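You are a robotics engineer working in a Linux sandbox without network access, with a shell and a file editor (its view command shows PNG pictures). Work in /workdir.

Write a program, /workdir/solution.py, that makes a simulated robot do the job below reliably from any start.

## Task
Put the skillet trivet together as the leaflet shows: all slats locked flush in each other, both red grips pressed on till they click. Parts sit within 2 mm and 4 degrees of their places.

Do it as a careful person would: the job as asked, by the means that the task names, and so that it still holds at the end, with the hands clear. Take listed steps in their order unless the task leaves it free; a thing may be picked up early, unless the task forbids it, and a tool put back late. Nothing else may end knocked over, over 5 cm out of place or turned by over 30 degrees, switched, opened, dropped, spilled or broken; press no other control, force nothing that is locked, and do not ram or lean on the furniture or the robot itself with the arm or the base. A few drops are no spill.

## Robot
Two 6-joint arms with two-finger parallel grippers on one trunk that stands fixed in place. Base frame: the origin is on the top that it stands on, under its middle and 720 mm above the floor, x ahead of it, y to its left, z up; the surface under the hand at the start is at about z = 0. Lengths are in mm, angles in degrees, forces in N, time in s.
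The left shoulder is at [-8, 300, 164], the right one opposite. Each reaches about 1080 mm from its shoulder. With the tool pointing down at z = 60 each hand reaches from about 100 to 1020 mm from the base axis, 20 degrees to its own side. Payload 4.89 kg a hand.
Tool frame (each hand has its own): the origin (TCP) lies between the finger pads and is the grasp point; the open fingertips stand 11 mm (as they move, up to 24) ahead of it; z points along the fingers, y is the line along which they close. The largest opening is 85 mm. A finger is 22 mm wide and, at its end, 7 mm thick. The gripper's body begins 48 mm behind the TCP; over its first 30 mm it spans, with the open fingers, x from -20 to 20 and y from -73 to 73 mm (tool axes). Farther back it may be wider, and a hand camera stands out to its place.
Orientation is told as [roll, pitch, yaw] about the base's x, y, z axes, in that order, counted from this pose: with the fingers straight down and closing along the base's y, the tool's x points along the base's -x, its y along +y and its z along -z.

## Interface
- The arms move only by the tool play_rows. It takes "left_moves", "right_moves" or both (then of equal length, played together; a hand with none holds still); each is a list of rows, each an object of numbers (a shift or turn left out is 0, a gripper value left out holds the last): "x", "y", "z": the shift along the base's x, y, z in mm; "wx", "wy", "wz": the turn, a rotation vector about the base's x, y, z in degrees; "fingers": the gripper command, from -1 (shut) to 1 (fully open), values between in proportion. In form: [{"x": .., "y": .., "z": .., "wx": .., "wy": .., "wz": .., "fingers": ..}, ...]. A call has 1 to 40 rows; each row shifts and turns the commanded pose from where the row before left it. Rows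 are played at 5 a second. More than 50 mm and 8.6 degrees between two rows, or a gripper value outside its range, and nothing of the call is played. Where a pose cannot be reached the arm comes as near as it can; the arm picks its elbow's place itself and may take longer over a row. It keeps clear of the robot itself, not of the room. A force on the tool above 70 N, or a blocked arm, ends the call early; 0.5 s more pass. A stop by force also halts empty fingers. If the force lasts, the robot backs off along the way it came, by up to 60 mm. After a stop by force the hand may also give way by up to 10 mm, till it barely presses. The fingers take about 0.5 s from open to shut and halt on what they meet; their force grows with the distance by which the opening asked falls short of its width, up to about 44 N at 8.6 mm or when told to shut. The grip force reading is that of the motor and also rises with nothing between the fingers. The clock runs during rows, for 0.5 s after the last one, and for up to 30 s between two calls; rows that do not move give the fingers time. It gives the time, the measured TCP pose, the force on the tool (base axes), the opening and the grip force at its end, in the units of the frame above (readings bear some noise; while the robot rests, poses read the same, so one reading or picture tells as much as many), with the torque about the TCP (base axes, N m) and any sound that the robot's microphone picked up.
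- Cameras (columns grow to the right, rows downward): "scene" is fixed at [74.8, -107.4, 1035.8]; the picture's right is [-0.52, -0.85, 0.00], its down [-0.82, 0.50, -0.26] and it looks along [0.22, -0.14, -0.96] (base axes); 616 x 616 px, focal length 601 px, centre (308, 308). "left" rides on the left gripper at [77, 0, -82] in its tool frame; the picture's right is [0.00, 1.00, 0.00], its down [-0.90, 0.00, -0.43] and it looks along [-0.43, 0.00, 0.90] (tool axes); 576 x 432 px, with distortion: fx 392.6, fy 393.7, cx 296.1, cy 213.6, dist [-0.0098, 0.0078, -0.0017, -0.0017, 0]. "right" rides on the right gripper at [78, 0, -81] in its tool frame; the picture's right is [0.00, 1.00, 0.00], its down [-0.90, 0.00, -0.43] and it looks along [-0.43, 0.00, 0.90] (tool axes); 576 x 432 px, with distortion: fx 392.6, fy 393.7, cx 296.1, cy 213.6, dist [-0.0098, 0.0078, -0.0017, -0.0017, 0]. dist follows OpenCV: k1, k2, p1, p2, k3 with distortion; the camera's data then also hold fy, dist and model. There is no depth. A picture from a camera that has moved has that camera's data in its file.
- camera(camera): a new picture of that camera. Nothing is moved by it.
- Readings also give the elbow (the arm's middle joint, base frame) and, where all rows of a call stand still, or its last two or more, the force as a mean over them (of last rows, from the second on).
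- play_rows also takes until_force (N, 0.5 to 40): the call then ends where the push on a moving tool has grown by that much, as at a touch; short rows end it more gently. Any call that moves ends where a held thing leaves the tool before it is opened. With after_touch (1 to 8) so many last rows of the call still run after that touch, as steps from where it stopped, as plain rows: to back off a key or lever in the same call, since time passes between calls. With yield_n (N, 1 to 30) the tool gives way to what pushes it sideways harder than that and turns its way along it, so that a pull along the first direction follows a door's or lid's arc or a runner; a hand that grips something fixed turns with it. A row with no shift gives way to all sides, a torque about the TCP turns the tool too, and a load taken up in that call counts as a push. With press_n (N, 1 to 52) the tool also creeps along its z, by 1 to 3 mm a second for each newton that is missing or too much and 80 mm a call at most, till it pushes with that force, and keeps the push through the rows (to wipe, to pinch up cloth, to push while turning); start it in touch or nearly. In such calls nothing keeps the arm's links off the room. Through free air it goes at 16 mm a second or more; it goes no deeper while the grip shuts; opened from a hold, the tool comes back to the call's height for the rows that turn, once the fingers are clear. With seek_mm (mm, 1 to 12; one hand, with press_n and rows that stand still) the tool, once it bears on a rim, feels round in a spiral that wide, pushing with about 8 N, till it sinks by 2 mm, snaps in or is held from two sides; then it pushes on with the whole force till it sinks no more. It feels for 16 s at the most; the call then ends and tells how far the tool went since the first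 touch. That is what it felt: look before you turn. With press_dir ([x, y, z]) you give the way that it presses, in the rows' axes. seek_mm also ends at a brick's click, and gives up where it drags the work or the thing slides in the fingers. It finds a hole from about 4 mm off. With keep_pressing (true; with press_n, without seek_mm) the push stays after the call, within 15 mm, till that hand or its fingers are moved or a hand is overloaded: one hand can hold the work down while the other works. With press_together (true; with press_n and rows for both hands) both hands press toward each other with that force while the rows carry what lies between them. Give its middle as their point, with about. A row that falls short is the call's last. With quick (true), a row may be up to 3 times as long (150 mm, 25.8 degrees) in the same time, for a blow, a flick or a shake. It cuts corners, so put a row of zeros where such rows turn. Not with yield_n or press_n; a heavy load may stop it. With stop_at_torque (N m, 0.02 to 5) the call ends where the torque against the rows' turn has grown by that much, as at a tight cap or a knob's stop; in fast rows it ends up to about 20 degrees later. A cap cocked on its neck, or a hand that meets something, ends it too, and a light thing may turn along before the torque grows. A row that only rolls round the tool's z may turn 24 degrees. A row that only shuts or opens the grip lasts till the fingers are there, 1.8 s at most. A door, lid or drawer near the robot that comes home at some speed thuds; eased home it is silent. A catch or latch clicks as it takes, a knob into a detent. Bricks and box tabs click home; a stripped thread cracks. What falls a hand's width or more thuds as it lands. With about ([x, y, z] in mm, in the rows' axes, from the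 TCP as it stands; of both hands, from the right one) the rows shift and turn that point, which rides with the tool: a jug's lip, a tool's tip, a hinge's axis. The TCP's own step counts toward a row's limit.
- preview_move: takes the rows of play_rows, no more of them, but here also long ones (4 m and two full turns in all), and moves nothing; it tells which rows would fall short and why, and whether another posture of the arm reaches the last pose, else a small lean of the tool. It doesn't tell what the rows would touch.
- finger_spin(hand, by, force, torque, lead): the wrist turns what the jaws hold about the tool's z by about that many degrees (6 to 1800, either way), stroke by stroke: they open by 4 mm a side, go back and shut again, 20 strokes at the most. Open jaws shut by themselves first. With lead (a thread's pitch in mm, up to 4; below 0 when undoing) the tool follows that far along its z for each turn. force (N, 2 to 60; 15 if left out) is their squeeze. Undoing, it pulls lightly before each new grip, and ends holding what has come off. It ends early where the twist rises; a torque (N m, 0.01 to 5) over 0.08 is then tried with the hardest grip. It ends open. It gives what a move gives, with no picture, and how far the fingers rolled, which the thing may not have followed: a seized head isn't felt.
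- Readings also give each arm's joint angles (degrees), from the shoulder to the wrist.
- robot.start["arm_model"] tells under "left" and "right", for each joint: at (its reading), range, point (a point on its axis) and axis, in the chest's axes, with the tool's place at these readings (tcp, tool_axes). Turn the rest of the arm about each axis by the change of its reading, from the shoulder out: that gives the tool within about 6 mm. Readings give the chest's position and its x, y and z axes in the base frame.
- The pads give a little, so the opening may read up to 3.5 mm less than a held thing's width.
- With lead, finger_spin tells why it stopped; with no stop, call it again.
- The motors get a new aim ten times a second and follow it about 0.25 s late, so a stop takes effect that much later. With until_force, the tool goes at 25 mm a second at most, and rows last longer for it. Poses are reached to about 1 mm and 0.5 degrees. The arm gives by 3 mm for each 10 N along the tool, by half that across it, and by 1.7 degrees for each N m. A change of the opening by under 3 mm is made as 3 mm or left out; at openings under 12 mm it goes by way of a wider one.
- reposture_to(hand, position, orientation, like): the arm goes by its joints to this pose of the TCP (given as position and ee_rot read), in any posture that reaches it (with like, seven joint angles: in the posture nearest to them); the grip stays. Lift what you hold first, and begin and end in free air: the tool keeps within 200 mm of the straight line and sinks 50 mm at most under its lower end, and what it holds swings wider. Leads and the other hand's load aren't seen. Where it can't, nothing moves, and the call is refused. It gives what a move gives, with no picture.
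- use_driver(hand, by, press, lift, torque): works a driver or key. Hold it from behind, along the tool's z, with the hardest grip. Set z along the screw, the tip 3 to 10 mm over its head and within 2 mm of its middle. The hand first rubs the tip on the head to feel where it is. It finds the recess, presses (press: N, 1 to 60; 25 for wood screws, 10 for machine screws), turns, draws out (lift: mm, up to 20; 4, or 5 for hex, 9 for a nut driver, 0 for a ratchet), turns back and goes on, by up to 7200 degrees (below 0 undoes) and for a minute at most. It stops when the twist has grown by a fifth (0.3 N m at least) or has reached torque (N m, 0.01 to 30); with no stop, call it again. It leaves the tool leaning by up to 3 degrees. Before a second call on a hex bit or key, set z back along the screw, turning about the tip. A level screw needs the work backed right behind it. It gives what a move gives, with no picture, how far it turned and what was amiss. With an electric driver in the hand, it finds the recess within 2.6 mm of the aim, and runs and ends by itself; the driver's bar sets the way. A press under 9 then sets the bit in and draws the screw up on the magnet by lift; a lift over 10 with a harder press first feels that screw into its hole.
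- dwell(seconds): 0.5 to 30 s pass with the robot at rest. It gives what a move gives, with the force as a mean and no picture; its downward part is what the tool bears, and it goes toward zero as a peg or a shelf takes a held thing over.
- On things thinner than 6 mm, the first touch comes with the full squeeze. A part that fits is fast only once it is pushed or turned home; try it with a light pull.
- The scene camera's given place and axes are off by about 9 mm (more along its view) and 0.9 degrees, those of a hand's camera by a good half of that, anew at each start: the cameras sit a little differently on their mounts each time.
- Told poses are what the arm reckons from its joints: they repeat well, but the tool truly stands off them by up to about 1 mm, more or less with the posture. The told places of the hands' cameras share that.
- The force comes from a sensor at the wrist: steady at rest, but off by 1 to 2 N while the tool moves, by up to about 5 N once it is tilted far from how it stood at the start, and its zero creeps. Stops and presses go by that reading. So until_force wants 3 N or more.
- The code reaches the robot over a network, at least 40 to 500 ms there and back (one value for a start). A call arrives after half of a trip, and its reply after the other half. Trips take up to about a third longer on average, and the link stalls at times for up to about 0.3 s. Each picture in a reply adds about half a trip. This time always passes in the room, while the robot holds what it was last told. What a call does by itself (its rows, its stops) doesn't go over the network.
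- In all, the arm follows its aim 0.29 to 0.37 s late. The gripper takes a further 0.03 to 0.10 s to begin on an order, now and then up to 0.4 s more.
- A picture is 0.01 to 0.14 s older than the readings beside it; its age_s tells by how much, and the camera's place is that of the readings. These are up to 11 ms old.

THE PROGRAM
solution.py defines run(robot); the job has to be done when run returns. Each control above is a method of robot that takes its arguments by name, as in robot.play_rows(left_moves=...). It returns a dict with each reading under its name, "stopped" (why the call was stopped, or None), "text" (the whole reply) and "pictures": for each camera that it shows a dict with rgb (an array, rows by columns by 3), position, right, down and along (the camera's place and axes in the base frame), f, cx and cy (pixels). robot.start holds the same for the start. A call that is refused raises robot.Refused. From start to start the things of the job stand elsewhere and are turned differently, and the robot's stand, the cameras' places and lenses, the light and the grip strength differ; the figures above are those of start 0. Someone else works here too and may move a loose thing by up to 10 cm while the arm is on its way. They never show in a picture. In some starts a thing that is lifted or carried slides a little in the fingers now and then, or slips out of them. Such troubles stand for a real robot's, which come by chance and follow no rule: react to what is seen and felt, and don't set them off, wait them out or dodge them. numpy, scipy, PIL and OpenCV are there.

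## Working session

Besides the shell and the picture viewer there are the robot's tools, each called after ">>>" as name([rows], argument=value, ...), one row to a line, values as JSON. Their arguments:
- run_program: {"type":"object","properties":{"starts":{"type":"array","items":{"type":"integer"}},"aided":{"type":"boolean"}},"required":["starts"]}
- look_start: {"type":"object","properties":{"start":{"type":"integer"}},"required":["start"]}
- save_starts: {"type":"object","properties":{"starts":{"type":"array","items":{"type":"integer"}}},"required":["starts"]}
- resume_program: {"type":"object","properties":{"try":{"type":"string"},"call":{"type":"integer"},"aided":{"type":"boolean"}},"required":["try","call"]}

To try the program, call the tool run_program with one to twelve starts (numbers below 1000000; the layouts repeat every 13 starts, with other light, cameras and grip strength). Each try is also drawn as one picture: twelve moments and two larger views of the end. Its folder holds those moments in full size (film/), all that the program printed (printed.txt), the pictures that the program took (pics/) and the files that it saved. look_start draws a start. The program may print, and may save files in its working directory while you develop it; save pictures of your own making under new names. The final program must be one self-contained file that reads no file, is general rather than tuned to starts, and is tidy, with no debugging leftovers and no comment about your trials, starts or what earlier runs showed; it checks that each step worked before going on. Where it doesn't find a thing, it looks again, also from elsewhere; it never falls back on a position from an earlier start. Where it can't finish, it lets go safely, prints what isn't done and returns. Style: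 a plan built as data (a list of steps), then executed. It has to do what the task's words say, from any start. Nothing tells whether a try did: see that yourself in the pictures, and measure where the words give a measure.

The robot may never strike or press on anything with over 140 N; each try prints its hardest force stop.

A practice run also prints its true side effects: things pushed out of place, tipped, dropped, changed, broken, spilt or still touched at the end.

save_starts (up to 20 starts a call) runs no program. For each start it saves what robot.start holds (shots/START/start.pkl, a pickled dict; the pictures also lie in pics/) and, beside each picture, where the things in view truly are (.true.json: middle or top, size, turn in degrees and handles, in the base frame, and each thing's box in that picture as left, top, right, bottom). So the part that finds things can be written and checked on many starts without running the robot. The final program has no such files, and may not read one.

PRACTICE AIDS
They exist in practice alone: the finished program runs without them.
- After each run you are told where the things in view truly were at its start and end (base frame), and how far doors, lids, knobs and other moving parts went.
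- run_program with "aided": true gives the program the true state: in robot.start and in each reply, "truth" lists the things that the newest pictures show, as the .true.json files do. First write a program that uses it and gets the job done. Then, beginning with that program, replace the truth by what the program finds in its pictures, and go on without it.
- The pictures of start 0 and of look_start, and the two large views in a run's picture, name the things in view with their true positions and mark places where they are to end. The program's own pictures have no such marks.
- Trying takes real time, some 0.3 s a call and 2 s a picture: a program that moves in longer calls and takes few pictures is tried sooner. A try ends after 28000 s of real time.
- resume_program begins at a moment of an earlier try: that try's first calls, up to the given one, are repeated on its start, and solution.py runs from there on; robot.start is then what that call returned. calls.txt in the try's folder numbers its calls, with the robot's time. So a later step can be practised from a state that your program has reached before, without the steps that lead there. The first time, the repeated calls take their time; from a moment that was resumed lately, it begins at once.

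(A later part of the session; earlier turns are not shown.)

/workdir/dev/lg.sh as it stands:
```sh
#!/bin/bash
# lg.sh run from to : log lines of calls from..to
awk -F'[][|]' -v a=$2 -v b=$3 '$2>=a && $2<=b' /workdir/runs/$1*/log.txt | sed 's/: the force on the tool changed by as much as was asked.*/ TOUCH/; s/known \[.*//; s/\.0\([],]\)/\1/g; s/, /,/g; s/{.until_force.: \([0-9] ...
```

>>> run_program(starts=[13,21,22,25,18,19,14,15,16,17,20,23], aided=true)

```text
start 13: the program ran to its end; ended at 892 s after 582 calls; force stops 0; side effects: none; picture: runs/019_start13/film.png
truly, at the start (base frame, mm): trivet plate middle [311.0, -295.0, 10.0], turned 11.0 degrees; short pale slat middle [154.0, 16.0, 11.0], turned -87.0 degrees; short dark slat middle [326.0, -604.0, 11.0], turned -90.0 degrees; long pale slat middle [280.0, -599.0, 11.0], turned -84.0 degrees; long dark slat middle [78.0, -157.0, 11.0], turned -100.0 degrees; long pale slat middle [325.0, -3.0, 11.0], turned -89.0 degrees; long dark slat middle [221.0, -625.0, 11.0], turned -83.0 degrees; long pale slat middle [361.0, -585.0, 11.0], turned -86.0 degrees; long dark slat middle [363.0, 2.0, 11.0], turned -91.0 degrees; long pale slat middle [414.0, -14.0, 11.0], turned -84.0 degrees; long dark slat middle [399.0, -609.0, 11.0], turned -90.0 degrees; short pale slat middle [69.0, -560.0, 11.0], turned -3.0 degrees; short dark slat middle [243.0, -15.0, 11.0], turned -105.0 degrees; trivet grip middle [559.0, 16.0, 10.0], turned 114.0 degrees; trivet grip middle [510.0, -589.0, 10.0], turned 180.0 degrees; pillar middle [427.0, 170.0, 75.0], turned -90.0 degrees
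truly, at the end (base frame, mm): trivet plate middle [320.0, -288.0, 10.0], turned 16.0 degrees; short pale slat middle [343.0, -370.0, 19.0], turned -164.0 degrees; short dark slat middle [402.0, -265.0, 19.0], turned -74.0 degrees; long pale slat middle [316.0, -272.0, 19.0], turned 16.0 degrees; long dark slat middle [271.0, -303.0, 19.0], turned -74.0 degrees; long pale slat middle [325.0, -305.0, 19.0], turned -164.0 degrees; long dark slat middle [369.0, -274.0, 19.0], turned 106.0 degrees; long pale slat middle [306.0, -239.0, 19.0], turned -164.0 degrees; long dark slat middle [304.0, -293.0, 19.0], turned 106.0 degrees; long pale slat middle [334.0, -337.0, 19.0], turned 16.0 degrees; long dark slat middle [336.0, -284.0, 19.0], turned -74.0 degrees; short pale slat middle [296.0, -207.0, 19.0], turned -164.0 degrees; short dark slat middle [238.0, -312.0, 19.0], turned -74.0 degrees; trivet grip middle [183.0, -328.0, 18.0], turned 16.0 degrees; trivet grip middle [457.0, -248.0, 18.0], turned -163.0 degrees; pillar middle [427.0, 170.0, 75.0], turned -90.0 degrees
1 troubles; ["seat part 13, a red grip: the slot is out of this arm's reach", 'The trivet is put together.'] 70 shots; real 1427 cpu 62

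start 21: the program ran to its end; ended at 2038 s after 1032 calls; force stops 0; side effects: none; picture: runs/019_start21/film.png
truly, at the start (base frame, mm): trivet plate middle [287.0, -320.0, 10.0], turned -1.0 degrees; short pale slat middle [230.0, 0.0, 11.0], turned -97.0 degrees; short dark slat middle [317.0, -551.0, 11.0], turned -84.0 degrees; long pale slat middle [270.0, -611.0, 11.0], turned -91.0 degrees; long dark slat middle [185.0, -32.0, 11.0], turned -92.0 degrees; long pale slat middle [302.0, -46.0, 11.0], turned -106.0 degrees; long dark slat middle [240.0, -604.0, 11.0], turned -90.0 degrees; long pale slat middle [379.0, -611.0, 11.0], turned -81.0 degrees; long dark slat middle [381.0, -66.0, 11.0], turned -93.0 degrees; long pale slat middle [532.0, 12.0, 11.0], turned 8.0 degrees; long dark slat middle [552.0, -532.0, 11.0], turned -22.0 degrees; short pale slat middle [126.0, -587.0, 11.0], turned 162.0 degrees; short dark slat middle [96.0, 51.0, 11.0], turned -64.0 degrees; trivet grip middle [446.0, -73.0, 10.0], turned 6.0 degrees; trivet grip middle [551.0, -607.0, 10.0], turned -96.0 degrees; pillar middle [427.0, 170.0, 75.0], turned -90.0 degrees
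truly, at the end (base frame, mm): trivet plate middle [293.0, -318.0, 10.0], turned 2.0 degrees; short pale slat middle [296.0, -402.0, 19.0], turned -178.0 degrees; short dark slat middle [208.0, -321.0, 19.0], turned -88.0 degrees; long pale slat middle [292.0, -267.0, 19.0], turned -178.0 degrees; long dark slat middle [276.0, -318.0, 19.0], turned -88.0 degrees; long pale slat middle [295.0, -369.0, 19.0], turned -178.0 degrees; long dark slat middle [310.0, -317.0, 19.0], turned 92.0 degrees; long pale slat middle [294.0, -335.0, 19.0], turned -178.0 degrees; long dark slat middle [242.0, -320.0, 19.0], turned -88.0 degrees; long pale slat middle [293.0, -301.0, 19.0], turned -178.0 degrees; long dark slat middle [344.0, -316.0, 19.0], turned -88.0 degrees; short pale slat middle [290.0, -233.0, 19.0], turned -178.0 degrees; short dark slat middle [378.0, -314.0, 19.0], turned 92.0 degrees; trivet grip middle [436.0, -313.0, 18.0], turned 2.0 degrees; trivet grip middle [150.0, -322.0, 18.0], turned -178.0 degrees; pillar middle [427.0, 170.0, 75.0], turned -90.0 degrees
4 troubles; ['seat part 14, a red grip: the red grip slipped out of the right hand', 'The trivet is put together.'] 94 shots; real 3053 cpu 488

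start 22: the program ran to its end; ended at 945 s after 569 calls; force stops 0; side effects: none; picture: runs/019_start22/film.png
truly, at the start (base frame, mm): trivet plate middle [271.0, -359.0, 10.0], turned -90.0 degrees; short pale slat middle [201.0, -66.0, 11.0], turned -91.0 degrees; short dark slat middle [-24.0, -608.0, 11.0], turned 60.0 degrees; long pale slat middle [225.0, -658.0, 11.0], turned -92.0 degrees; long dark slat middle [147.0, -69.0, 11.0], turned -90.0 degrees; long pale slat middle [12.0, -212.0, 11.0], turned 93.0 degrees; long dark slat middle [167.0, -641.0, 11.0], turned -87.0 degrees; long pale slat middle [324.0, -641.0, 11.0], turned -93.0 degrees; long dark slat middle [110.0, -88.0, 11.0], turned 89.0 degrees; long pale slat middle [403.0, -3.0, 11.0], turned -174.0 degrees; long dark slat middle [383.0, -658.0, 11.0], turned -93.0 degrees; short pale slat middle [274.0, -618.0, 11.0], turned -101.0 degrees; short dark slat middle [263.0, -15.0, 11.0], turned -80.0 degrees; trivet grip middle [329.0, -108.0, 10.0], turned 170.0 degrees; trivet grip middle [501.0, -607.0, 10.0], turned 32.0 degrees; pillar middle [377.0, 120.0, 75.0], turned -90.0 degrees
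truly, at the end (base frame, mm): trivet plate middle [271.0, -359.0, 10.0], turned -90.0 degrees; short pale slat middle [186.0, -359.0, 19.0], turned -90.0 degrees; short dark slat middle [270.0, -444.0, 19.0], turned 180.0 degrees; long pale slat middle [322.0, -360.0, 19.0], turned -90.0 degrees; long dark slat middle [271.0, -308.0, 19.0], turned 180.0 degrees; long pale slat middle [254.0, -359.0, 19.0], turned 90.0 degrees; long dark slat middle [270.0, -410.0, 19.0], turned 0.0 degrees; long pale slat middle [288.0, -359.0, 19.0], turned -90.0 degrees; long dark slat middle [271.0, -342.0, 19.0], turned 0.0 degrees; long pale slat middle [220.0, -359.0, 19.0], turned -90.0 degrees; long dark slat middle [271.0, -376.0, 19.0], turned 180.0 degrees; short pale slat middle [356.0, -360.0, 19.0], turned -90.0 degrees; short dark slat middle [271.0, -274.0, 19.0], turned 179.0 degrees; trivet grip middle [272.0, -216.0, 18.0], turned 90.0 degrees; trivet grip middle [270.0, -502.0, 18.0], turned 89.0 degrees; pillar middle [377.0, 120.0, 75.0], turned -90.0 degrees
1 troubles; ["seat part 7, a long dark slat: the fingers didn't get hold of the long dark slat", 'The trivet is put together.'] 67 shots; real 1536 cpu 89

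start 25: the program ran to its end; ended at 1213 s after 799 calls; force stops 0; side effects: none; picture: runs/019_start25/film.png
truly, at the start (base frame, mm): trivet plate middle [327.0, -109.0, 10.0], turned -87.0 degrees; short pale slat middle [242.0, 157.0, 11.0], turned -112.0 degrees; short dark slat middle [324.0, -410.0, 11.0], turned -91.0 degrees; long pale slat middle [279.0, -410.0, 11.0], turned -92.0 degrees; long dark slat middle [173.0, 186.0, 11.0], turned -93.0 degrees; long pale slat middle [116.0, 25.0, 11.0], turned 96.0 degrees; long dark slat middle [86.0, -246.0, 11.0], turned 109.0 degrees; long pale slat middle [384.0, -406.0, 11.0], turned -90.0 degrees; long dark slat middle [369.0, 184.0, 11.0], turned -90.0 degrees; long pale slat middle [579.0, 217.0, 11.0], turned 175.0 degrees; long dark slat middle [415.0, -433.0, 11.0], turned -89.0 degrees; short pale slat middle [204.0, -377.0, 11.0], turned -99.0 degrees; short dark slat middle [328.0, 223.0, 11.0], turned 98.0 degrees; trivet grip middle [449.0, 119.0, 10.0], turned -138.0 degrees; trivet grip middle [551.0, -376.0, 10.0], turned -115.0 degrees; leaflet middle [617.0, -47.0, 133.0], turned -94.0 degrees
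truly, at the end (base frame, mm): trivet plate middle [331.0, -108.0, 10.0], turned -85.0 degrees; short pale slat middle [246.0, -115.0, 19.0], turned -85.0 degrees; short dark slat middle [338.0, -192.0, 19.0], turned -175.0 degrees; long pale slat middle [314.0, -109.0, 19.0], turned -85.0 degrees; long dark slat middle [332.0, -125.0, 19.0], turned 5.0 degrees; long pale slat middle [280.0, -112.0, 19.0], turned 95.0 degrees; long dark slat middle [335.0, -159.0, 19.0], turned -175.0 degrees; long pale slat middle [381.0, -103.0, 19.0], turned -85.0 degrees; long dark slat middle [326.0, -57.0, 19.0], turned -175.0 degrees; long pale slat middle [347.0, -106.0, 19.0], turned 95.0 degrees; long dark slat middle [329.0, -91.0, 19.0], turned 5.0 degrees; short pale slat middle [415.0, -101.0, 19.0], turned -85.0 degrees; short dark slat middle [323.0, -23.0, 19.0], turned 5.0 degrees; trivet grip middle [318.0, 35.0, 18.0], turned -85.0 degrees; trivet grip middle [343.0, -250.0, 18.0], turned 95.0 degrees; pillar middle [427.0, 370.0, 75.0], turned -90.0 degrees
4 troubles; ['seat part 10, a long dark slat: the long dark slat slipped out of the left hand', 'The trivet is put together.'] 103 shots; real 1801 cpu 98

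start 18: the program ran to its end; ended at 793 s after 518 calls; force stops 0; side effects: none; picture: runs/019_start18/film.png
truly, at the start (base frame, mm): trivet plate middle [346.0, -309.0, 10.0], turned -93.0 degrees; short pale slat middle [274.0, 30.0, 11.0], turned -100.0 degrees; long pale slat middle [306.0, -614.0, 11.0], turned -87.0 degrees; long dark slat middle [192.0, 3.0, 11.0], turned -97.0 degrees; long pale slat middle [327.0, -22.0, 11.0], turned -86.0 degrees; long dark slat middle [234.0, -632.0, 11.0], turned -93.0 degrees; long pale slat middle [369.0, -604.0, 11.0], turned -90.0 degrees; long dark slat middle [377.0, 8.0, 11.0], turned -94.0 degrees; long pale slat middle [412.0, -16.0, 11.0], turned -90.0 degrees; long dark slat middle [512.0, -650.0, 11.0], turned -159.0 degrees; short pale slat middle [190.0, -583.0, 11.0], turned -93.0 degrees; short dark slat middle [33.0, -197.0, 11.0], turned 85.0 degrees; trivet grip middle [483.0, 75.0, 10.0], turned -15.0 degrees; trivet grip middle [435.0, -555.0, 10.0], turned 109.0 degrees; pillar middle [427.0, 170.0, 75.0], turned -90.0 degrees; leaflet middle [615.0, -274.0, 133.0], turned -93.0 degrees
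truly, at the end (base frame, mm): trivet plate middle [346.0, -309.0, 10.0], turned -93.0 degrees; short pale slat middle [431.0, -314.0, 19.0], turned -93.0 degrees; short dark slat middle [350.0, -224.0, 19.0], turned -3.0 degrees; long pale slat middle [329.0, -308.0, 19.0], turned -93.0 degrees; long dark slat middle [345.0, -326.0, 19.0], turned 177.0 degrees; long pale slat middle [397.0, -312.0, 19.0], turned -93.0 degrees; long dark slat middle [349.0, -258.0, 19.0], turned -3.0 degrees; long pale slat middle [295.0, -306.0, 19.0], turned -93.0 degrees; long dark slat middle [343.0, -360.0, 19.0], turned 177.0 degrees; long pale slat middle [363.0, -310.0, 19.0], turned -93.0 degrees; long dark slat middle [347.0, -292.0, 19.0], turned 177.0 degrees; short pale slat middle [261.0, -305.0, 19.0], turned 87.0 degrees; short dark slat middle [341.0, -394.0, 19.0], turned -3.0 degrees; trivet grip middle [354.0, -167.0, 18.0], turned -93.0 degrees; trivet grip middle [338.0, -452.0, 18.0], turned 87.0 degrees; pillar middle [427.0, 170.0, 75.0], turned -90.0 degrees
0 troubles; ['The trivet is put together.'] 66 shots; real 1307 cpu 61

start 19: the program ran to its end; ended at 882 s after 589 calls; force stops 0; side effects: none; picture: runs/019_start19/film.png
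truly, at the start (base frame, mm): trivet plate middle [317.0, -310.0, 10.0], turned -90.0 degrees; short pale slat middle [96.0, -200.0, 11.0], turned 111.0 degrees; short dark slat middle [53.0, -571.0, 11.0], turned 32.0 degrees; long pale slat middle [250.0, -613.0, 11.0], turned -76.0 degrees; long dark slat middle [188.0, 92.0, 11.0], turned 179.0 degrees; long pale slat middle [324.0, -1.0, 11.0], turned -86.0 degrees; long dark slat middle [335.0, -635.0, 11.0], turned -88.0 degrees; long pale slat middle [387.0, -591.0, 11.0], turned -87.0 degrees; long dark slat middle [373.0, -15.0, 11.0], turned -89.0 degrees; long pale slat middle [412.0, -4.0, 11.0], turned -92.0 degrees; long dark slat middle [525.0, -589.0, 11.0], turned -170.0 degrees; short dark slat middle [245.0, -32.0, 11.0], turned -106.0 degrees; trivet grip middle [486.0, -133.0, 10.0], turned -1.0 degrees; trivet grip middle [534.0, -515.0, 10.0], turned 129.0 degrees; pillar middle [427.0, 170.0, 75.0], turned -90.0 degrees; spindle middle [427.0, 230.0, 58.0], turned -90.0 degrees
truly, at the end (base frame, mm): trivet plate middle [317.0, -310.0, 10.0], turned -90.0 degrees; short pale slat middle [232.0, -310.0, 19.0], turned 90.0 degrees; short dark slat middle [316.0, -395.0, 19.0], turned 180.0 degrees; long pale slat middle [368.0, -310.0, 19.0], turned 90.0 degrees; long dark slat middle [317.0, -361.0, 19.0], turned 0.0 degrees; long pale slat middle [266.0, -310.0, 19.0], turned -90.0 degrees; long dark slat middle [317.0, -327.0, 19.0], turned 0.0 degrees; long pale slat middle [334.0, -310.0, 19.0], turned -90.0 degrees; long dark slat middle [317.0, -259.0, 19.0], turned -180.0 degrees; long pale slat middle [300.0, -310.0, 19.0], turned -90.0 degrees; long dark slat middle [317.0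, -293.0, 19.0], turned -180.0 degrees; short pale slat middle [402.0, -310.0, 19.0], turned 90.0 degrees; short dark slat middle [317.0, -225.0, 19.0], turned 180.0 degrees; trivet grip middle [317.0, -453.0, 18.0], turned 90.0 degrees; trivet grip middle [317.0, -167.0, 18.0], turned -90.0 degrees; pillar middle [427.0, 170.0, 75.0], turned -90.0 degrees
1 troubles; ["seat part 5, a short pale slat: the fingers didn't get hold of the short pale slat", 'The trivet is put together.'] 72 shots; real 1476 cpu 65

start 14: the program ran to its end; ended at 3400 s after 1887 calls; force stops 0; side effects: none; picture: runs/019_start14/film.png
truly, at the start (base frame, mm): trivet plate middle [302.0, -297.0, 10.0], turned -89.0 degrees; short pale slat middle [154.0, -27.0, 11.0], turned 86.0 degrees; short dark slat middle [313.0, -549.0, 11.0], turned -86.0 degrees; long pale slat middle [273.0, -583.0, 11.0], turned 91.0 degrees; long dark slat middle [197.0, -16.0, 11.0], turned -90.0 degrees; long pale slat middle [281.0, -6.0, 11.0], turned 122.0 degrees; long dark slat middle [236.0, -597.0, 11.0], turned -89.0 degrees; long pale slat middle [356.0, -612.0, 11.0], turned -90.0 degrees; long dark slat middle [369.0, -16.0, 11.0], turned -90.0 degrees; long pale slat middle [67.0, -167.0, 11.0], turned 61.0 degrees; long dark slat middle [391.0, -578.0, 11.0], turned -87.0 degrees; short pale slat middle [101.0, -629.0, 11.0], turned 157.0 degrees; short dark slat middle [440.0, 38.0, 11.0], turned -87.0 degrees; trivet grip middle [534.0, 27.0, 10.0], turned 50.0 degrees; trivet grip middle [490.0, -651.0, 10.0], turned 140.0 degrees; pillar middle [427.0, 170.0, 75.0], turned -90.0 degrees
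truly, at the end (base frame, mm): trivet plate middle [303.0, -297.0, 10.0], turned -89.0 degrees; short pale slat middle [217.0, -298.0, 19.0], turned -89.0 degrees; short dark slat middle [301.0, -212.0, 19.0], turned 1.0 degrees; long pale slat middle [320.0, -297.0, 19.0], turned 91.0 degrees; long dark slat middle [302.0, -246.0, 19.0], turned -179.0 degrees; long pale slat middle [251.0, -298.0, 19.0], turned 91.0 degrees; long dark slat middle [303.0, -348.0, 19.0], turned 1.0 degrees; long pale slat middle [285.0, -297.0, 19.0], turned -89.0 degrees; long dark slat middle [302.0, -280.0, 19.0], turned -179.0 degrees; long pale slat middle [353.0, -296.0, 19.0], turned 91.0 degrees; long dark slat middle [303.0, -314.0, 19.0], turned 1.0 degrees; short pale slat middle [387.0, -296.0, 19.0], turned -89.0 degrees; short dark slat middle [391.0, -103.0, 15.0], turned -142.0 degrees; trivet grip middle [534.0, 27.0, 10.0], turned 50.0 degrees; trivet grip middle [490.0, -651.0, 10.0], turned 140.0 degrees; pillar middle [427.0, 170.0, 75.0], turned -90.0 degrees
11 troubles; ['seat part 12, a short dark slat: no short dark slat is to be seen', 'Not done: seat part 12, a short dark slat; seat part 13, a red grip; seat part 14, a red grip; look the trivet'] 448 shots; real 4387 cpu 795

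start 15: the program ran to its end; ended at 1201 s after 759 calls; force stops 0; side effects: none; picture: runs/019_start15/film.png
truly, at the start (base frame, mm): trivet plate middle [332.0, -107.0, 10.0], turned -93.0 degrees; short pale slat middle [230.0, 196.0, 11.0], turned -84.0 degrees; short dark slat middle [321.0, -450.0, 11.0], turned -89.0 degrees; long pale slat middle [274.0, -419.0, 11.0], turned -93.0 degrees; long dark slat middle [184.0, 183.0, 11.0], turned -87.0 degrees; long pale slat middle [90.0, 87.0, 11.0], turned -93.0 degrees; long pale slat middle [369.0, -418.0, 11.0], turned -86.0 degrees; long dark slat middle [345.0, 182.0, 11.0], turned -73.0 degrees; long pale slat middle [412.0, 184.0, 11.0], turned -90.0 degrees; long dark slat middle [429.0, -394.0, 11.0], turned -84.0 degrees; short pale slat middle [58.0, -123.0, 11.0], turned -16.0 degrees; short dark slat middle [271.0, 202.0, 11.0], turned -86.0 degrees; trivet grip middle [512.0, 232.0, 10.0], turned 57.0 degrees; trivet grip middle [522.0, -419.0, 10.0], turned 59.0 degrees; leaflet middle [608.0, -103.0, 133.0], turned -95.0 degrees
truly, at the end (base frame, mm): trivet plate middle [332.0, -107.0, 10.0], turned -93.0 degrees; short pale slat middle [417.0, -112.0, 19.0], turned -93.0 degrees; short dark slat middle [328.0, -192.0, 19.0], turned -3.0 degrees; long pale slat middle [349.0, -109.0, 19.0], turned -93.0 degrees; long dark slat middle [333.0, -90.0, 19.0], turned 177.0 degrees; long pale slat middle [315.0, -107.0, 19.0], turned -93.0 degrees; long dark slat middle [335.0, -56.0, 19.0], turned 177.0 degrees; long pale slat middle [281.0, -105.0, 19.0], turned -93.0 degrees; long dark slat middle [332.0, -124.0, 19.0], turned -3.0 degrees; long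 pale slat middle [383.0, -110.0, 19.0], turned -93.0 degrees; long dark slat middle [330.0, -158.0, 19.0], turned -3.0 degrees; short pale slat middle [247.0, -103.0, 19.0], turned 87.0 degrees; short dark slat middle [337.0, -23.0, 19.0], turned 177.0 degrees; trivet grip middle [324.0, -250.0, 18.0], turned 87.0 degrees; trivet grip middle [340.0, 36.0, 18.0], turned 87.0 degrees; leaflet middle [608.0, -103.0, 133.0], turned -95.0 degrees
5 troubles; ['seat part 14, a red grip: the red grip slipped out of the left hand', 'The trivet is put together.'] 100 shots; real 1814 cpu 93

start 16: the program ran to its end; ended at 1240 s after 775 calls; force stops 1, the hardest at 85 N; side effects: none; picture: runs/019_start16/film.png
truly, at the start (base frame, mm): trivet plate middle [317.0, -310.0, 10.0], turned -90.0 degrees; short pale slat middle [110.0, -30.0, 11.0], turned -76.0 degrees; short dark slat middle [144.0, -550.0, 11.0], turned -107.0 degrees; long pale slat middle [283.0, -604.0, 11.0], turned -90.0 degrees; long dark slat middle [226.0, -19.0, 11.0], turned -93.0 degrees; long pale slat middle [326.0, -16.0, 11.0], turned -90.0 degrees; long dark slat middle [240.0, -604.0, 11.0], turned -90.0 degrees; long pale slat middle [488.0, -626.0, 11.0], turned -64.0 degrees; long dark slat middle [101.0, -228.0, 11.0], turned -97.0 degrees; long pale slat middle [460.0, 4.0, 11.0], turned -168.0 degrees; long dark slat middle [391.0, -595.0, 11.0], turned -98.0 degrees; short pale slat middle [90.0, -673.0, 11.0], turned 176.0 degrees; short dark slat middle [187.0, -1.0, 11.0], turned -87.0 degrees; trivet grip middle [432.0, -85.0, 10.0], turned -1.0 degrees; trivet grip middle [325.0, -583.0, 10.0], turned 164.0 degrees; pillar middle [427.0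, 170.0, 75.0], turned -90.0 degrees
truly, at the end (base frame, mm): trivet plate middle [286.0, -332.0, 10.0], turned -103.0 degrees; short pale slat middle [110.0, -30.0, 11.0], turned -76.0 degrees; long pale slat middle [270.0, -327.0, 19.0], turned 77.0 degrees; long dark slat middle [226.0, -19.0, 11.0], turned -93.0 degrees; long pale slat middle [311.0, -73.0, 10.0], turned -88.0 degrees; long dark slat middle [101.0, -228.0, 11.0], turned -97.0 degrees; long pale slat middle [236.0, -321.0, 19.0], turned 77.0 degrees; long dark slat middle [385.0, -595.0, 11.0], turned -97.0 degrees; short pale slat middle [90.0, -673.0, 11.0], turned 176.0 degrees; short dark slat middle [187.0, -1.0, 11.0], turned -87.0 degrees; trivet grip middle [364.0, -99.0, 10.0], turned 3.0 degrees; pillar middle [427.0, 170.0, 75.0], turned -90.0 degrees
12 troubles; ["seat part 3, a long pale slat: the long pale slat isn't where it lay", 'Not done: seat part 3, a long pale slat; seat part 4, a long pale slat; seat part 5, a short pale slat; seat p'] 151 shots; real 2077 cpu 210

start 17: the program ran to its end; ended at 1025 s after 686 calls; force stops 0; side effects: none; picture: runs/019_start17/film.png
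truly, at the start (base frame, mm): trivet plate middle [267.0, -60.0, 10.0], turned -90.0 degrees; short pale slat middle [151.0, 193.0, 11.0], turned -66.0 degrees; short dark slat middle [272.0, -317.0, 11.0], turned -91.0 degrees; long pale slat middle [227.0, -343.0, 11.0], turned -85.0 degrees; long dark slat middle [29.0, 190.0, 11.0], turned 129.0 degrees; long pale slat middle [286.0, 271.0, 11.0], turned -87.0 degrees; long dark slat middle [190.0, -354.0, 11.0], turned -90.0 degrees; long pale slat middle [319.0, -358.0, 11.0], turned -93.0 degrees; long dark slat middle [319.0, 234.0, 11.0], turned -90.0 degrees; long pale slat middle [362.0, 234.0, 11.0], turned -90.0 degrees; long dark slat middle [363.0, -372.0, 11.0], turned -93.0 degrees; short pale slat middle [52.0, -170.0, 11.0], turned 28.0 degrees; short dark slat middle [231.0, 281.0, 11.0], turned -85.0 degrees; trivet grip middle [493.0, 292.0, 10.0], turned 26.0 degrees; trivet grip middle [450.0, -322.0, 10.0], turned 156.0 degrees; leaflet middle [559.0, -6.0, 133.0], turned -90.0 degrees
truly, at the end (base frame, mm): trivet plate middle [267.0, -60.0, 10.0], turned -90.0 degrees; short pale slat middle [352.0, -60.0, 19.0], turned -90.0 degrees; short dark slat middle [267.0, 25.0, 19.0], turned 0.0 degrees; long pale slat middle [284.0, -60.0, 19.0], turned -90.0 degrees; long dark slat middle [267.0, -77.0, 19.0], turned -180.0 degrees; long pale slat middle [250.0, -60.0, 19.0], turned -90.0 degrees; long dark slat middle [267.0, -111.0, 19.0], turned 0.0 degrees; long pale slat middle [216.0, -60.0, 19.0], turned -90.0 degrees; long dark slat middle [267.0, -9.0, 19.0], turned -180.0 degrees; long pale slat middle [318.0, -60.0, 19.0], turned 90.0 degrees; long dark slat middle [267.0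, -43.0, 19.0], turned 0.0 degrees; short pale slat middle [182.0, -60.0, 19.0], turned 90.0 degrees; short dark slat middle [267.0, -146.0, 19.0], turned 0.0 degrees; trivet grip middle [267.0, 83.0, 18.0], turned -90.0 degrees; trivet grip middle [267.0, -203.0, 18.0], turned -91.0 degrees; leaflet middle [559.0, -6.0, 133.0], turned -90.0 degrees
3 troubles; ['seat part 14, a red grip: the red grip slipped out of the left hand', 'The trivet is put together.'] 90 shots; real 1633 cpu 80

start 20: the program ran to its end; ended at 759 s after 530 calls; force stops 0; side effects: none; picture: runs/019_start20/film.png
truly, at the start (base frame, mm): trivet plate middle [312.0, -115.0, 10.0], turned -91.0 degrees; short pale slat middle [230.0, 166.0, 11.0], turned 103.0 degrees; short dark slat middle [312.0, -444.0, 11.0], turned -89.0 degrees; long pale slat middle [256.0, -408.0, 11.0], turned 96.0 degrees; long dark slat middle [170.0, 204.0, 11.0], turned -90.0 degrees; long pale slat middle [318.0, 227.0, 11.0], turned -91.0 degrees; long dark slat middle [63.0, -156.0, 11.0], turned 92.0 degrees; long pale slat middle [371.0, -425.0, 11.0], turned -96.0 degrees; long dark slat middle [360.0, 191.0, 11.0], turned -91.0 degrees; long pale slat middle [412.0, 184.0, 11.0], turned -90.0 degrees; long dark slat middle [412.0, -404.0, 11.0], turned -90.0 degrees; short pale slat middle [209.0, -396.0, 11.0], turned -86.0 degrees; short dark slat middle [107.0, 14.0, 11.0], turned 96.0 degrees; trivet grip middle [455.0, 111.0, 10.0], turned 176.0 degrees; trivet grip middle [455.0, -428.0, 10.0], turned 176.0 degrees; leaflet middle [604.0, -94.0, 133.0], turned -95.0 degrees
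truly, at the end (base frame, mm): trivet plate middle [312.0, -115.0, 10.0], turned -91.0 degrees; short pale slat middle [227.0, -113.0, 19.0], turned 89.0 degrees; short dark slat middle [314.0, -30.0, 19.0], turned -1.0 degrees; long pale slat middle [363.0, -116.0, 19.0], turned 89.0 degrees; long dark slat middle [312.0, -132.0, 19.0], turned -1.0 degrees; long pale slat middle [329.0, -115.0, 19.0], turned -91.0 degrees; long dark slat middle [311.0, -166.0, 19.0], turned 179.0 degrees; long pale slat middle [261.0, -114.0, 19.0], turned -91.0 degrees; long dark slat middle [313.0, -64.0, 19.0], turned 179.0 degrees; long pale slat middle [295.0, -114.0, 19.0], turned -91.0 degrees; long dark slat middle [312.0, -98.0, 19.0], turned -1.0 degrees; short pale slat middle [397.0, -117.0, 19.0], turned -91.0 degrees; short dark slat middle [310.0, -200.0, 19.0], turned -1.0 degrees; trivet grip middle [316.0, 28.0, 18.0], turned 89.0 degrees; trivet grip middle [309.0, -258.0, 18.0], turned 89.0 degrees; pillar middle [427.0, 370.0, 75.0], turned -90.0 degrees
1 troubles; ['seat part 5, a short pale slat: the short pale slat slipped out of the right hand', 'The trivet is put together.'] 64 shots; real 1299 cpu 50

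start 23: the program ran to its end; ended at 1119 s after 628 calls; force stops 0; side effects: none; picture: runs/019_start23/film.png
truly, at the start (base frame, mm): trivet plate middle [342.0, -112.0, 10.0], turned -92.0 degrees; short pale slat middle [261.0, 206.0, 11.0], turned 56.0 degrees; short dark slat middle [344.0, -421.0, 11.0], turned -92.0 degrees; long pale slat middle [44.0, -207.0, 11.0], turned 50.0 degrees; long dark slat middle [57.0, 185.0, 11.0], turned -80.0 degrees; long pale slat middle [334.0, 229.0, 11.0], turned -92.0 degrees; long dark slat middle [259.0, -400.0, 11.0], turned -99.0 degrees; long pale slat middle [391.0, -413.0, 11.0], turned -97.0 degrees; long dark slat middle [369.0, 184.0, 11.0], turned -90.0 degrees; long pale slat middle [406.0, 204.0, 11.0], turned -87.0 degrees; long dark slat middle [528.0, -333.0, 11.0], turned 159.0 degrees; short pale slat middle [199.0, -445.0, 11.0], turned -90.0 degrees; short dark slat middle [540.0, 194.0, 11.0], turned 7.0 degrees; trivet grip middle [540.0, 277.0, 10.0], turned 21.0 degrees; trivet grip middle [546.0, -418.0, 10.0], turned 69.0 degrees; leaflet middle [603.0, -60.0, 133.0], turned -90.0 degrees
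truly, at the end (base frame, mm): trivet plate middle [343.0, -112.0, 10.0], turned -92.0 degrees; short pale slat middle [427.0, -115.0, 19.0], turned 88.0 degrees; short dark slat middle [339.0, -197.0, 19.0], turned -2.0 degrees; long pale slat middle [291.0, -111.0, 19.0], turned 88.0 degrees; long dark slat middle [343.0, -95.0, 19.0], turned 178.0 degrees; long pale slat middle [325.0, -111.0, 19.0], turned -92.0 degrees; long dark slat middle [344.0, -61.0, 19.0], turned -2.0 degrees; long pale slat middle [359.0, -112.0, 19.0], turned -92.0 degrees; long dark slat middle [340.0, -163.0, 19.0], turned 178.0 degrees; long pale slat middle [393.0, -113.0, 19.0], turned -92.0 degrees; long dark slat middle [341.0, -129.0, 19.0], turned 178.0 degrees; short pale slat middle [257.0, -109.0, 19.0], turned -92.0 degrees; short dark slat middle [345.0, -27.0, 19.0], turned -2.0 degrees; trivet grip middle [338.0, -255.0, 18.0], turned -92.0 degrees; trivet grip middle [347.0, 31.0, 18.0], turned 88.0 degrees; leaflet middle [603.0, -60.0, 133.0], turned -90.0 degrees
1 troubles; ["seat part 10, a long dark slat: the long dark slat isn't where it lay", 'The trivet is put together.'] 81 shots; real 1652 cpu 82
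```

```bash
cd /workdir; for s in 13 21 22 25 19 14 15 16 17 20 23; do echo == $s; grep "PRINT\|PLATE_SHIFT" runs/019_start$s/log.txt | grep -v "put together" | sed 's/PRINT seat part//; s/, a [a-z ]*://' | cut -c1-120; done; grep -c seek_mm runs/019*/log.txt
```

```text
== 13
[463|712] PLATE_SHIFT [17.32 10.    0.  ] 0.7s
[495|756]  13 the slot is out of this arm's reach
[508|776] PLATE_SHIFT [10.   17.32  0.  ] 0.5s
== 21
[183|362]  4 the long pale slat isn't where it lay
[497|938]  12 the short dark slat slipped out of the right hand
[769|1558] PLATE_SHIFT [17.32 10.    0.  ] 0.6s
[799|1616]  13 the red grip slipped out of the left hand
[981|1951]  14 the red grip slipped out of the right hand
== 22
[273|471]  7 the fingers didn't get hold of the long dark slat
== 25
[179|276]  4 the long pale slat slipped out of the left hand
[210|322]  4 the long pale slat slipped out of the left hand
[285|441]  4 the long pale slat slipped out of the left hand
[551|838]  10 the long dark slat slipped out of the left hand
== 19
[196|311]  5 the fingers didn't get hold of the short pale slat
== 14
[69|133]  1 the long pale slat slipped out of the left hand
[433|724]  11 the short dark slat slipped out of the left hand
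[635|1071]  12 no short dark slat is to be seen
[799|1356]  12 no short dark slat is to be seen
[959|1664]  12 no short dark slat is to be seen
[1110|1960]  12 no short dark slat is to be seen
[1270|2268]  12 no short dark slat is to be seen
[1417|2528]  12 no short dark slat is to be seen
[1571|2827]  12 no short dark slat is to be seen
[1721|3105]  12 no short dark slat is to be seen
[1883|3393]  12 no short dark slat is to be seen
[1887|3400] PRINT Not done: seat part 12, a short dark slat; seat part 13, a red grip; seat part 14, a red grip; look th
== 15
[104|183]  2 the long pale slat slipped out of the left hand
[227|371]  4 the long pale slat isn't where it lay
[485|780]  10 the fingers met something beside the long dark slat
[512|822]  10 the long dark slat isn't where it lay
[704|1115]  14 the red grip slipped out of the left hand
== 16
[74|125]  1 the long pale slat slipped out of the left hand
[207|351]  2 the long pale slat slipped out of the right hand
[232|382]  2 the long pale slat slipped out of the right hand
[369|596]  3 the long pale slat didn't go into its slot
[422|680]  3 the long pale slat didn't go into its slot
[456|729]  3 the long pale slat slipped out of the left hand
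[496|792]  3 the long pale slat didn't go into its slot
[542|855]  3 the long pale slat didn't go into its slot
[579|912]  3 the long pale slat isn't where it lay
[622|978]  3 the fingers met something beside the long pale slat
[667|1038]  3 stopped in row 2 (left hand): the force on the tool passed its limit at 85 N (the readings are from after 
[770|1234]  3 the long pale slat isn't where it lay
[775|1240] PRINT Not done: seat part 3, a long pale slat; seat part 4, a long pale slat; seat part 5, a short pale slat;
== 17
[96|174]  1 the long pale slat slipped out of the left hand
[545|830]  12 the short dark slat isn't where it lay
[638|968]  14 the red grip slipped out of the left hand
== 20
[196|291]  5 the short pale slat slipped out of the right hand
== 23
[435|788]  10 the long dark slat isn't where it lay
runs/019_start13/log.txt:2
runs/019_start14/log.txt:5
runs/019_start15/log.txt:3
runs/019_start16/log.txt:4
runs/019_start17/log.txt:3
runs/019_start18/log.txt:2
runs/019_start19/log.txt:3
runs/019_start20/log.txt:1
runs/019_start21/log.txt:3
runs/019_start22/log.txt:4
runs/019_start23/log.txt:2
runs/019_start25/log.txt:2
```

```bash
cd /workdir; W=170 dev/lg.sh 019_start16 325 425 | grep -v "park right\|park left\|parts \|route" | cut -c1-165
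```

```text
[326|524]   l 26  [519.7,-14.8,87.3] [-0.3,-0.3,-167.8] F [-0.5,-0.7,-0.2] gap 12.0  
[328|526]   l 5  [443.4,26.2,75.9] [0.3,-0.5,165.4] F [-0.7,-0.9,0.4] gap 12.0  
[330|526] SHOT 65 left [443.4,26.2,75.9,0.3,-0.5,165.4]
[330|526]    plate None 
[330|526]    - rg(431.9,-85.5,10.0)@88.9 lost 1
[330|526] LOOKS_FREE True 0.1s
[331|531]   l 18 uf12 [444.1,26.2,30.1] [0.3,-0.3,165.5] F [-1.3,-0.7,1] gap 12.0 stopped in row 18 (left hand) TOUCH
[331|531]    miss lps(489.5,14.4,10.1)@-14.5 lost 2
[332|533]   l 3  [444.1,26.2,30.1] [0.3,-0.3,165.5] F [-0.7,-0.8,0.3] gap 26.0  
[333|535]   l 3  [443.6,26.4,72.4] [0.3,-0.3,165.5] F [-0.8,-0.9,-0.4] gap 26.0  
[333|535] SET_DOWN  1.7s
[333|535] TURN_OVER True 3.9s
[335|538]   l 8  [492.9,-43.1,339.8] [0.2,0,175.8] F [-0.8,-0.1,0.2] gap 26.0  
[336|538] SHOT 66 left [492.9,-43.1,339.8,0.2,0,175.8]
[336|538]    plate 0.70 0.97 p(316.9,-310.3,4.0)@-90.0 err[-0.1,-0.3,-0] 
[336|538]    + lps(489.1,13.6,11.0)@-14.6 err[-0.9,-0.4,0.4]
[338|543]   l 8  [642.4,207.9,378.9] [-0.1,-0.2,-157] F [-0.8,-0.9,0.2] gap 26.0  
[340|546]   r 9  [349.6,-23.6,339.9] [0.1,12.1,99.5] F [0.4,-1.4,-0.5] gap 35.6  
[341|546] SHOT 67 right [349.6,-23.6,339.9,0.1,12.1,99.5]
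[341|546]    plate 0.09 0.93 p(316.9,-310.3,4.0)@-90.0 err[-0.1,-0.3,-0] 
[341|546]    + rg(383.1,-93.1,10.0)@103.7 err[0.1,-1.1,-0.3]
[343|550]   r 7  [350.6,-176.1,500.3] [-0.3,-0.1,85.7] F [0.3,-0.3,-0.1] gap 35.6  
[345|554]   l 19  [456.2,22.1,78.6] [0.2,0.2,-14.8] F [-0.3,-0.4,-0.1] gap 26.0  
[347|554] SHOT 68 left [456.2,22.1,78.6,0.2,0.2,-14.8]
[347|554]    plate None 
[348|556]   l 2  [456,23.6,78.7] [0.1,0.2,-14.8] F [-0.7,-0.3,-0.3] gap 26.0  
[348|556]    - lps(489,14.1,11.0)@-14.6 lost 1
[349|559]   l 10 uf8 [456.2,23.3,32.7] [0.1,0.2,-14.8] F [-0.8,-0.4,0.3] gap 26.0  
[350|560]   l 3  [456.2,23.3,32.8] [0.2,0.2,-14.8] F [-0.5,-0.6,0.7] gap 12.0  
[351|562]   l 3  [456,23.3,79.4] [0.1,0.2,-14.8] F [-0.6,-1.1,-0.3] gap 12.0  
[351|562] PICKED left lps(489,14.1,11.0)@-14.6 cost 8.2 grasp [-34,0,22.2,0,0,0] open 26
[353|564]   l 4  [385.7,24.5,87.9] [0.2,0.5,-30.2] F [-0.5,-0.9,0.1] gap 12.0  
[355|565]   l 3  [385,27.3,89.3] [0.1,-0.2,-39.2] F [-0.4,-0.7,0] gap 12.0  
[357|569]   l 13  [333.5,-277.2,78.4] [0,-0.3,-90.2] F [-0.3,-0.7,0.5] gap 12.0  
[359|569] SHOT 69 left [333.5,-277.2,78.4,0,-0.3,-90.2]
[359|569]    - p(316.9,-310.3,4.0)@-90.0 lost 0
[359|569]    plate 0.46 0.91 p(285.9,-332.1,4.0)@-102.9 err[-0.1,-0.1,0.1] 
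[361|571]   l 3  [310.7,-302.6,78.6] [-0.3,0.3,-102.7] F [-0.5,0.5,-0.2] gap 12.0  
[363|571] SHOT 70 left [310.7,-302.6,78.6,-0.3,0.3,-102.7]
[363|571]    plate 0.45 0.87 p(285.9,-332.1,4.0)@-102.9 err[-0.1,-0.1,0.1] 
[364|573]   l 2  [309.1,-302.5,78.2] [0,-0.3,-102.7] F [-0.4,0.5,0.1] gap 12.0  
[365|574]   l 2  [310.6,-304.3,79.3] [0,-0.2,-102.7] F [-0.5,0,-0.6] gap 12.0  
[366|575]   l 2  [310.2,-302.8,80.1] [0,-0.3,-102.6] F [-0.9,-0.6,-0.4] gap 12.0  
[367|576]   l 2  [310.3,-303,79.2] [0,-0.3,-103.1] F [-0.9,-0.9,-0.5] gap 12.0  
[367|576] AIM 2 [310,-303.1,40.9,0,-0,-102.9] now [310.3,-303,79.2,0,-0.3,-103.1]
[368|579]   l 14 uf12 [311,-303,62.8] [-0.2,-0.7,-103.3] F [-0.6,-0.5,0.4] gap 12.0 stopped in row 10 (left hand) TOUCH
[369|596]   l 2 {'press_n': 10,'seek_mm': 4,'press_dir': [0,0,-1]} [309.8,-307.3,59.8] [0.3,-0.9,-103.7] F [2.8,0.1,7.4] gap 12.0  
[369|596] PRINT seat part 3,a long pale slat: the long pale slat didn't go into its slot
[370|598]   l 3  [307.6,-306.6,90.3] [-0.1,-0.2,-104.3] F [-0.7,-0.5,-0.6] gap 12.0  
[371|599]   l 2  [307.7,-306.4,95.5] [0,-0.3,-104.3] F [-1,-0.6,-0.6] gap 12.0  
[373|603]   l 14  [323.5,-8.9,78.6] [-0.1,0.2,-2.2] F [-0.7,-0.6,-0.2] gap 12.0  
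[375|603] SHOT 71 left [323.5,-8.9,78.6,-0.1,0.2,-2.2]
[375|603]    plate None 
[375|603]    - rg(382.7,-92.6,10.0)@103.7 lost 1
[375|603] LOOKS_FREE False 0.1s
[377|606]   l 7  [418.9,-56.3,77.9] [-0.4,0,42.4] F [-0.7,-0.4,0] gap 12.0  
[379|606] SHOT 72 left [418.9,-56.3,77.9,-0.4,0,42.4]
[379|606]    plate None 
[379|606] LOOKS_FREE False 0.1s
[381|609]   l 7  [379.9,32.8,79.5] [0.5,0.2,-0.5] F [-0.1,-0.8,-0.2] gap 12.0  
[383|609] SHOT 73 left [379.9,32.8,79.5,0.5,0.2,-0.5]
[383|609]    plate None 
[383|609] LOOKS_FREE True 0.1s
[384|613]   l 18 uf12 [381.1,32.4,40.6] [0.5,0.4,-0.5] F [-0.8,-0.9,1.9] gap 12.0 stopped in row 16 (left hand) TOUCH
[384|613]    miss lps(414.7,32.3,18.6)@-0.5 lost 2
[385|615]   l 3  [379.9,33,40.9] [0.2,-0.1,-0.5] F [-0.6,-0.8,0.2] gap 26.0  
[386|616]   l 3  [379.8,33,71.6] [0.2,-0.1,-0.5] F [-0.9,-0.5,0.2] gap 26.0  
[386|616] SET_DOWN  0.9s
[388|619]   l 10  [527.3,150.1,380.8] [0.4,0.1,20.2] F [-0.5,-1.1,0.1] gap 26.0  
[390|621]   r 4  [351,-176.2,379.7] [0,0.1,85.7] F [0.4,-0.1,0] gap 35.6  
[390|621] RECOVER  1.1s
[392|626]   r 14  [326.9,-354.3,230.8] [0.2,23.7,12.5] F [-0.2,-0.9,-0.8] gap 35.6  
[393|626] SHOT 74 right [326.9,-354.3,230.8,0.2,23.7,12.5]
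[393|626]    plate None 
[395|629]   r 6  [329.7,-333.6,179.5] [-0.2,24.3,-21.3] F [0.4,0,0.3] gap 35.6  
[396|629] SHOT 75 right [329.7,-333.6,179.5,-0.2,24.3,-21.3]
[396|629]    plate None 
[398|634]   r 12  [319.9,-348.1,230.3] [0.3,23.9,-106.9] F [0.9,1.3,2.2] gap 35.6  
[399|634] SHOT 76 right [319.9,-348.1,230.3,0.3,23.9,-106.9]
[399|634]    plate 0.70 0.76 p(285.9,-331.8,4.0)@-103.1 err[-0.1,0.2,-0.1] 
[399|634] CHECK 2 False 1.00 0.13 ends 1,1 [ 3.89  0.37 -0.07 -0.01 -0.05 -0.33]
[401|637]   l 6  [468.8,88.5,339.7] [-0.2,23.8,8.9] F [-0.6,-0.7,0.6] gap 26.0  
[402|637] SHOT 77 left [468.8,88.5,339.7,-0.2,23.8,8.9]
[402|637]    plate 0.18 0.94 p(285.9,-331.9,4.0)@-103.1 err[-0.1,0.1,-0.1] 
[402|637]    + rg(363,-100.5,10.0)@92.9 err[-1,-1.5,-0.1]
[404|642]   l 8  [391,8.6,339.8] [-0.1,12.5,-29.6] F [-0.5,-0.4,0.1] gap 26.0  
[405|642] SHOT 78 left [391,8.6,339.8,-0.1,12.5,-29.6]
[405|642]    plate 0.42 0.94 p(285.8,-331.7,4.0)@-103.0 err[-0.2,0.3,-0] 
[405|642]    + lps(414.5,32.6,11.0)@-0.4 err[-1.5,-0.4,-0.4]
[407|647]   r 13  [491.9,-263,380] [-0.2,-0.1,-42.4] F [0,-0.4,-0.4] gap 35.6  
[409|649]   l 7  [380.2,32,79.2] [0.2,-0.2,-0.3] F [-0.6,-0.7,0.4] gap 26.0  
[411|649] SHOT 79 left [380.2,32,79.2,0.2,-0.2,-0.3]
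[411|649]    plate None 
[412|651]   l 2  [383.5,33.3,79.4] [0.1,-0.2,-0.3] F [-0.8,-0.3,0.3] gap 26.0  
[412|651]    - lps(416.8,32.6,11.0)@-0.5 lost 1
[413|654]   l 10 uf8 [384.1,33.1,33.5] [0.2,-0.2,-0.3] F [-0.5,-0.3,0.5] gap 26.0  
[414|655]   l 3  [384.1,33.1,33.6] [0.1,-0.2,-0.3] F [-0.4,-0.2,0.8] gap 12.0  
[415|657]   l 3  [383.8,33.4,79.3] [0.2,-0.2,-0.3] F [-0.8,-1.2,-0.1] gap 12.0  
[415|657] PICKED left lps(416.8,32.6,11.0)@-0.5 cost 8.5 grasp [-34,0,22.2,0,0,0] open 26
[417|660]   l 14  [310.4,-303.5,78.8] [0,0,-103] F [-0.3,-0.5,0.1] gap 12.0  
[419|660] SHOT 80 left [310.4,-303.5,78.8,0,0,-103]
[419|660]    plate 0.45 0.91 p(286.2,-332,4.0)@-103.0 err[0.2,0,-0] 
[420|662]   l 2  [310.2,-303.3,79.5] [0,0,-102.9] F [-0.5,-0.3,-0.4] gap 12.0  
[420|662] AIM 2 [310.3,-303,41.8,-0,-0,-103] now [310.2,-303.3,79.5,0,0,-102.9]
[421|666]   l 14 uf12 [310.5,-303.3,47.9] [-0.1,-0.7,-102.7] F [-0.8,-1.3,0.9] gap 12.0 stopped in row 14 (left hand) TOUCH
[422|680]   l 2 {'press_n': 10,'seek_mm': 4,'press_dir': [0,0,-1]} [306.9,-314.5,46.4] [-0.3,0.2,-102] F [2,0.9,6.5] gap 12.0  
[422|680] PRINT seat part 3,a long pale slat: the long pale slat didn't go into its slot
[423|681]   l 3  [305.7,-314.1,91.2] [-0.6,0.2,-102.1] F [-0.3,-0.6,-0.5] gap 12.0  
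[424|682]   l 2  [305.7,-314.1,95.2] [-0.6,0.2,-102.1] F [-0.8,-0.8,-0.4] gap 12.0  
```

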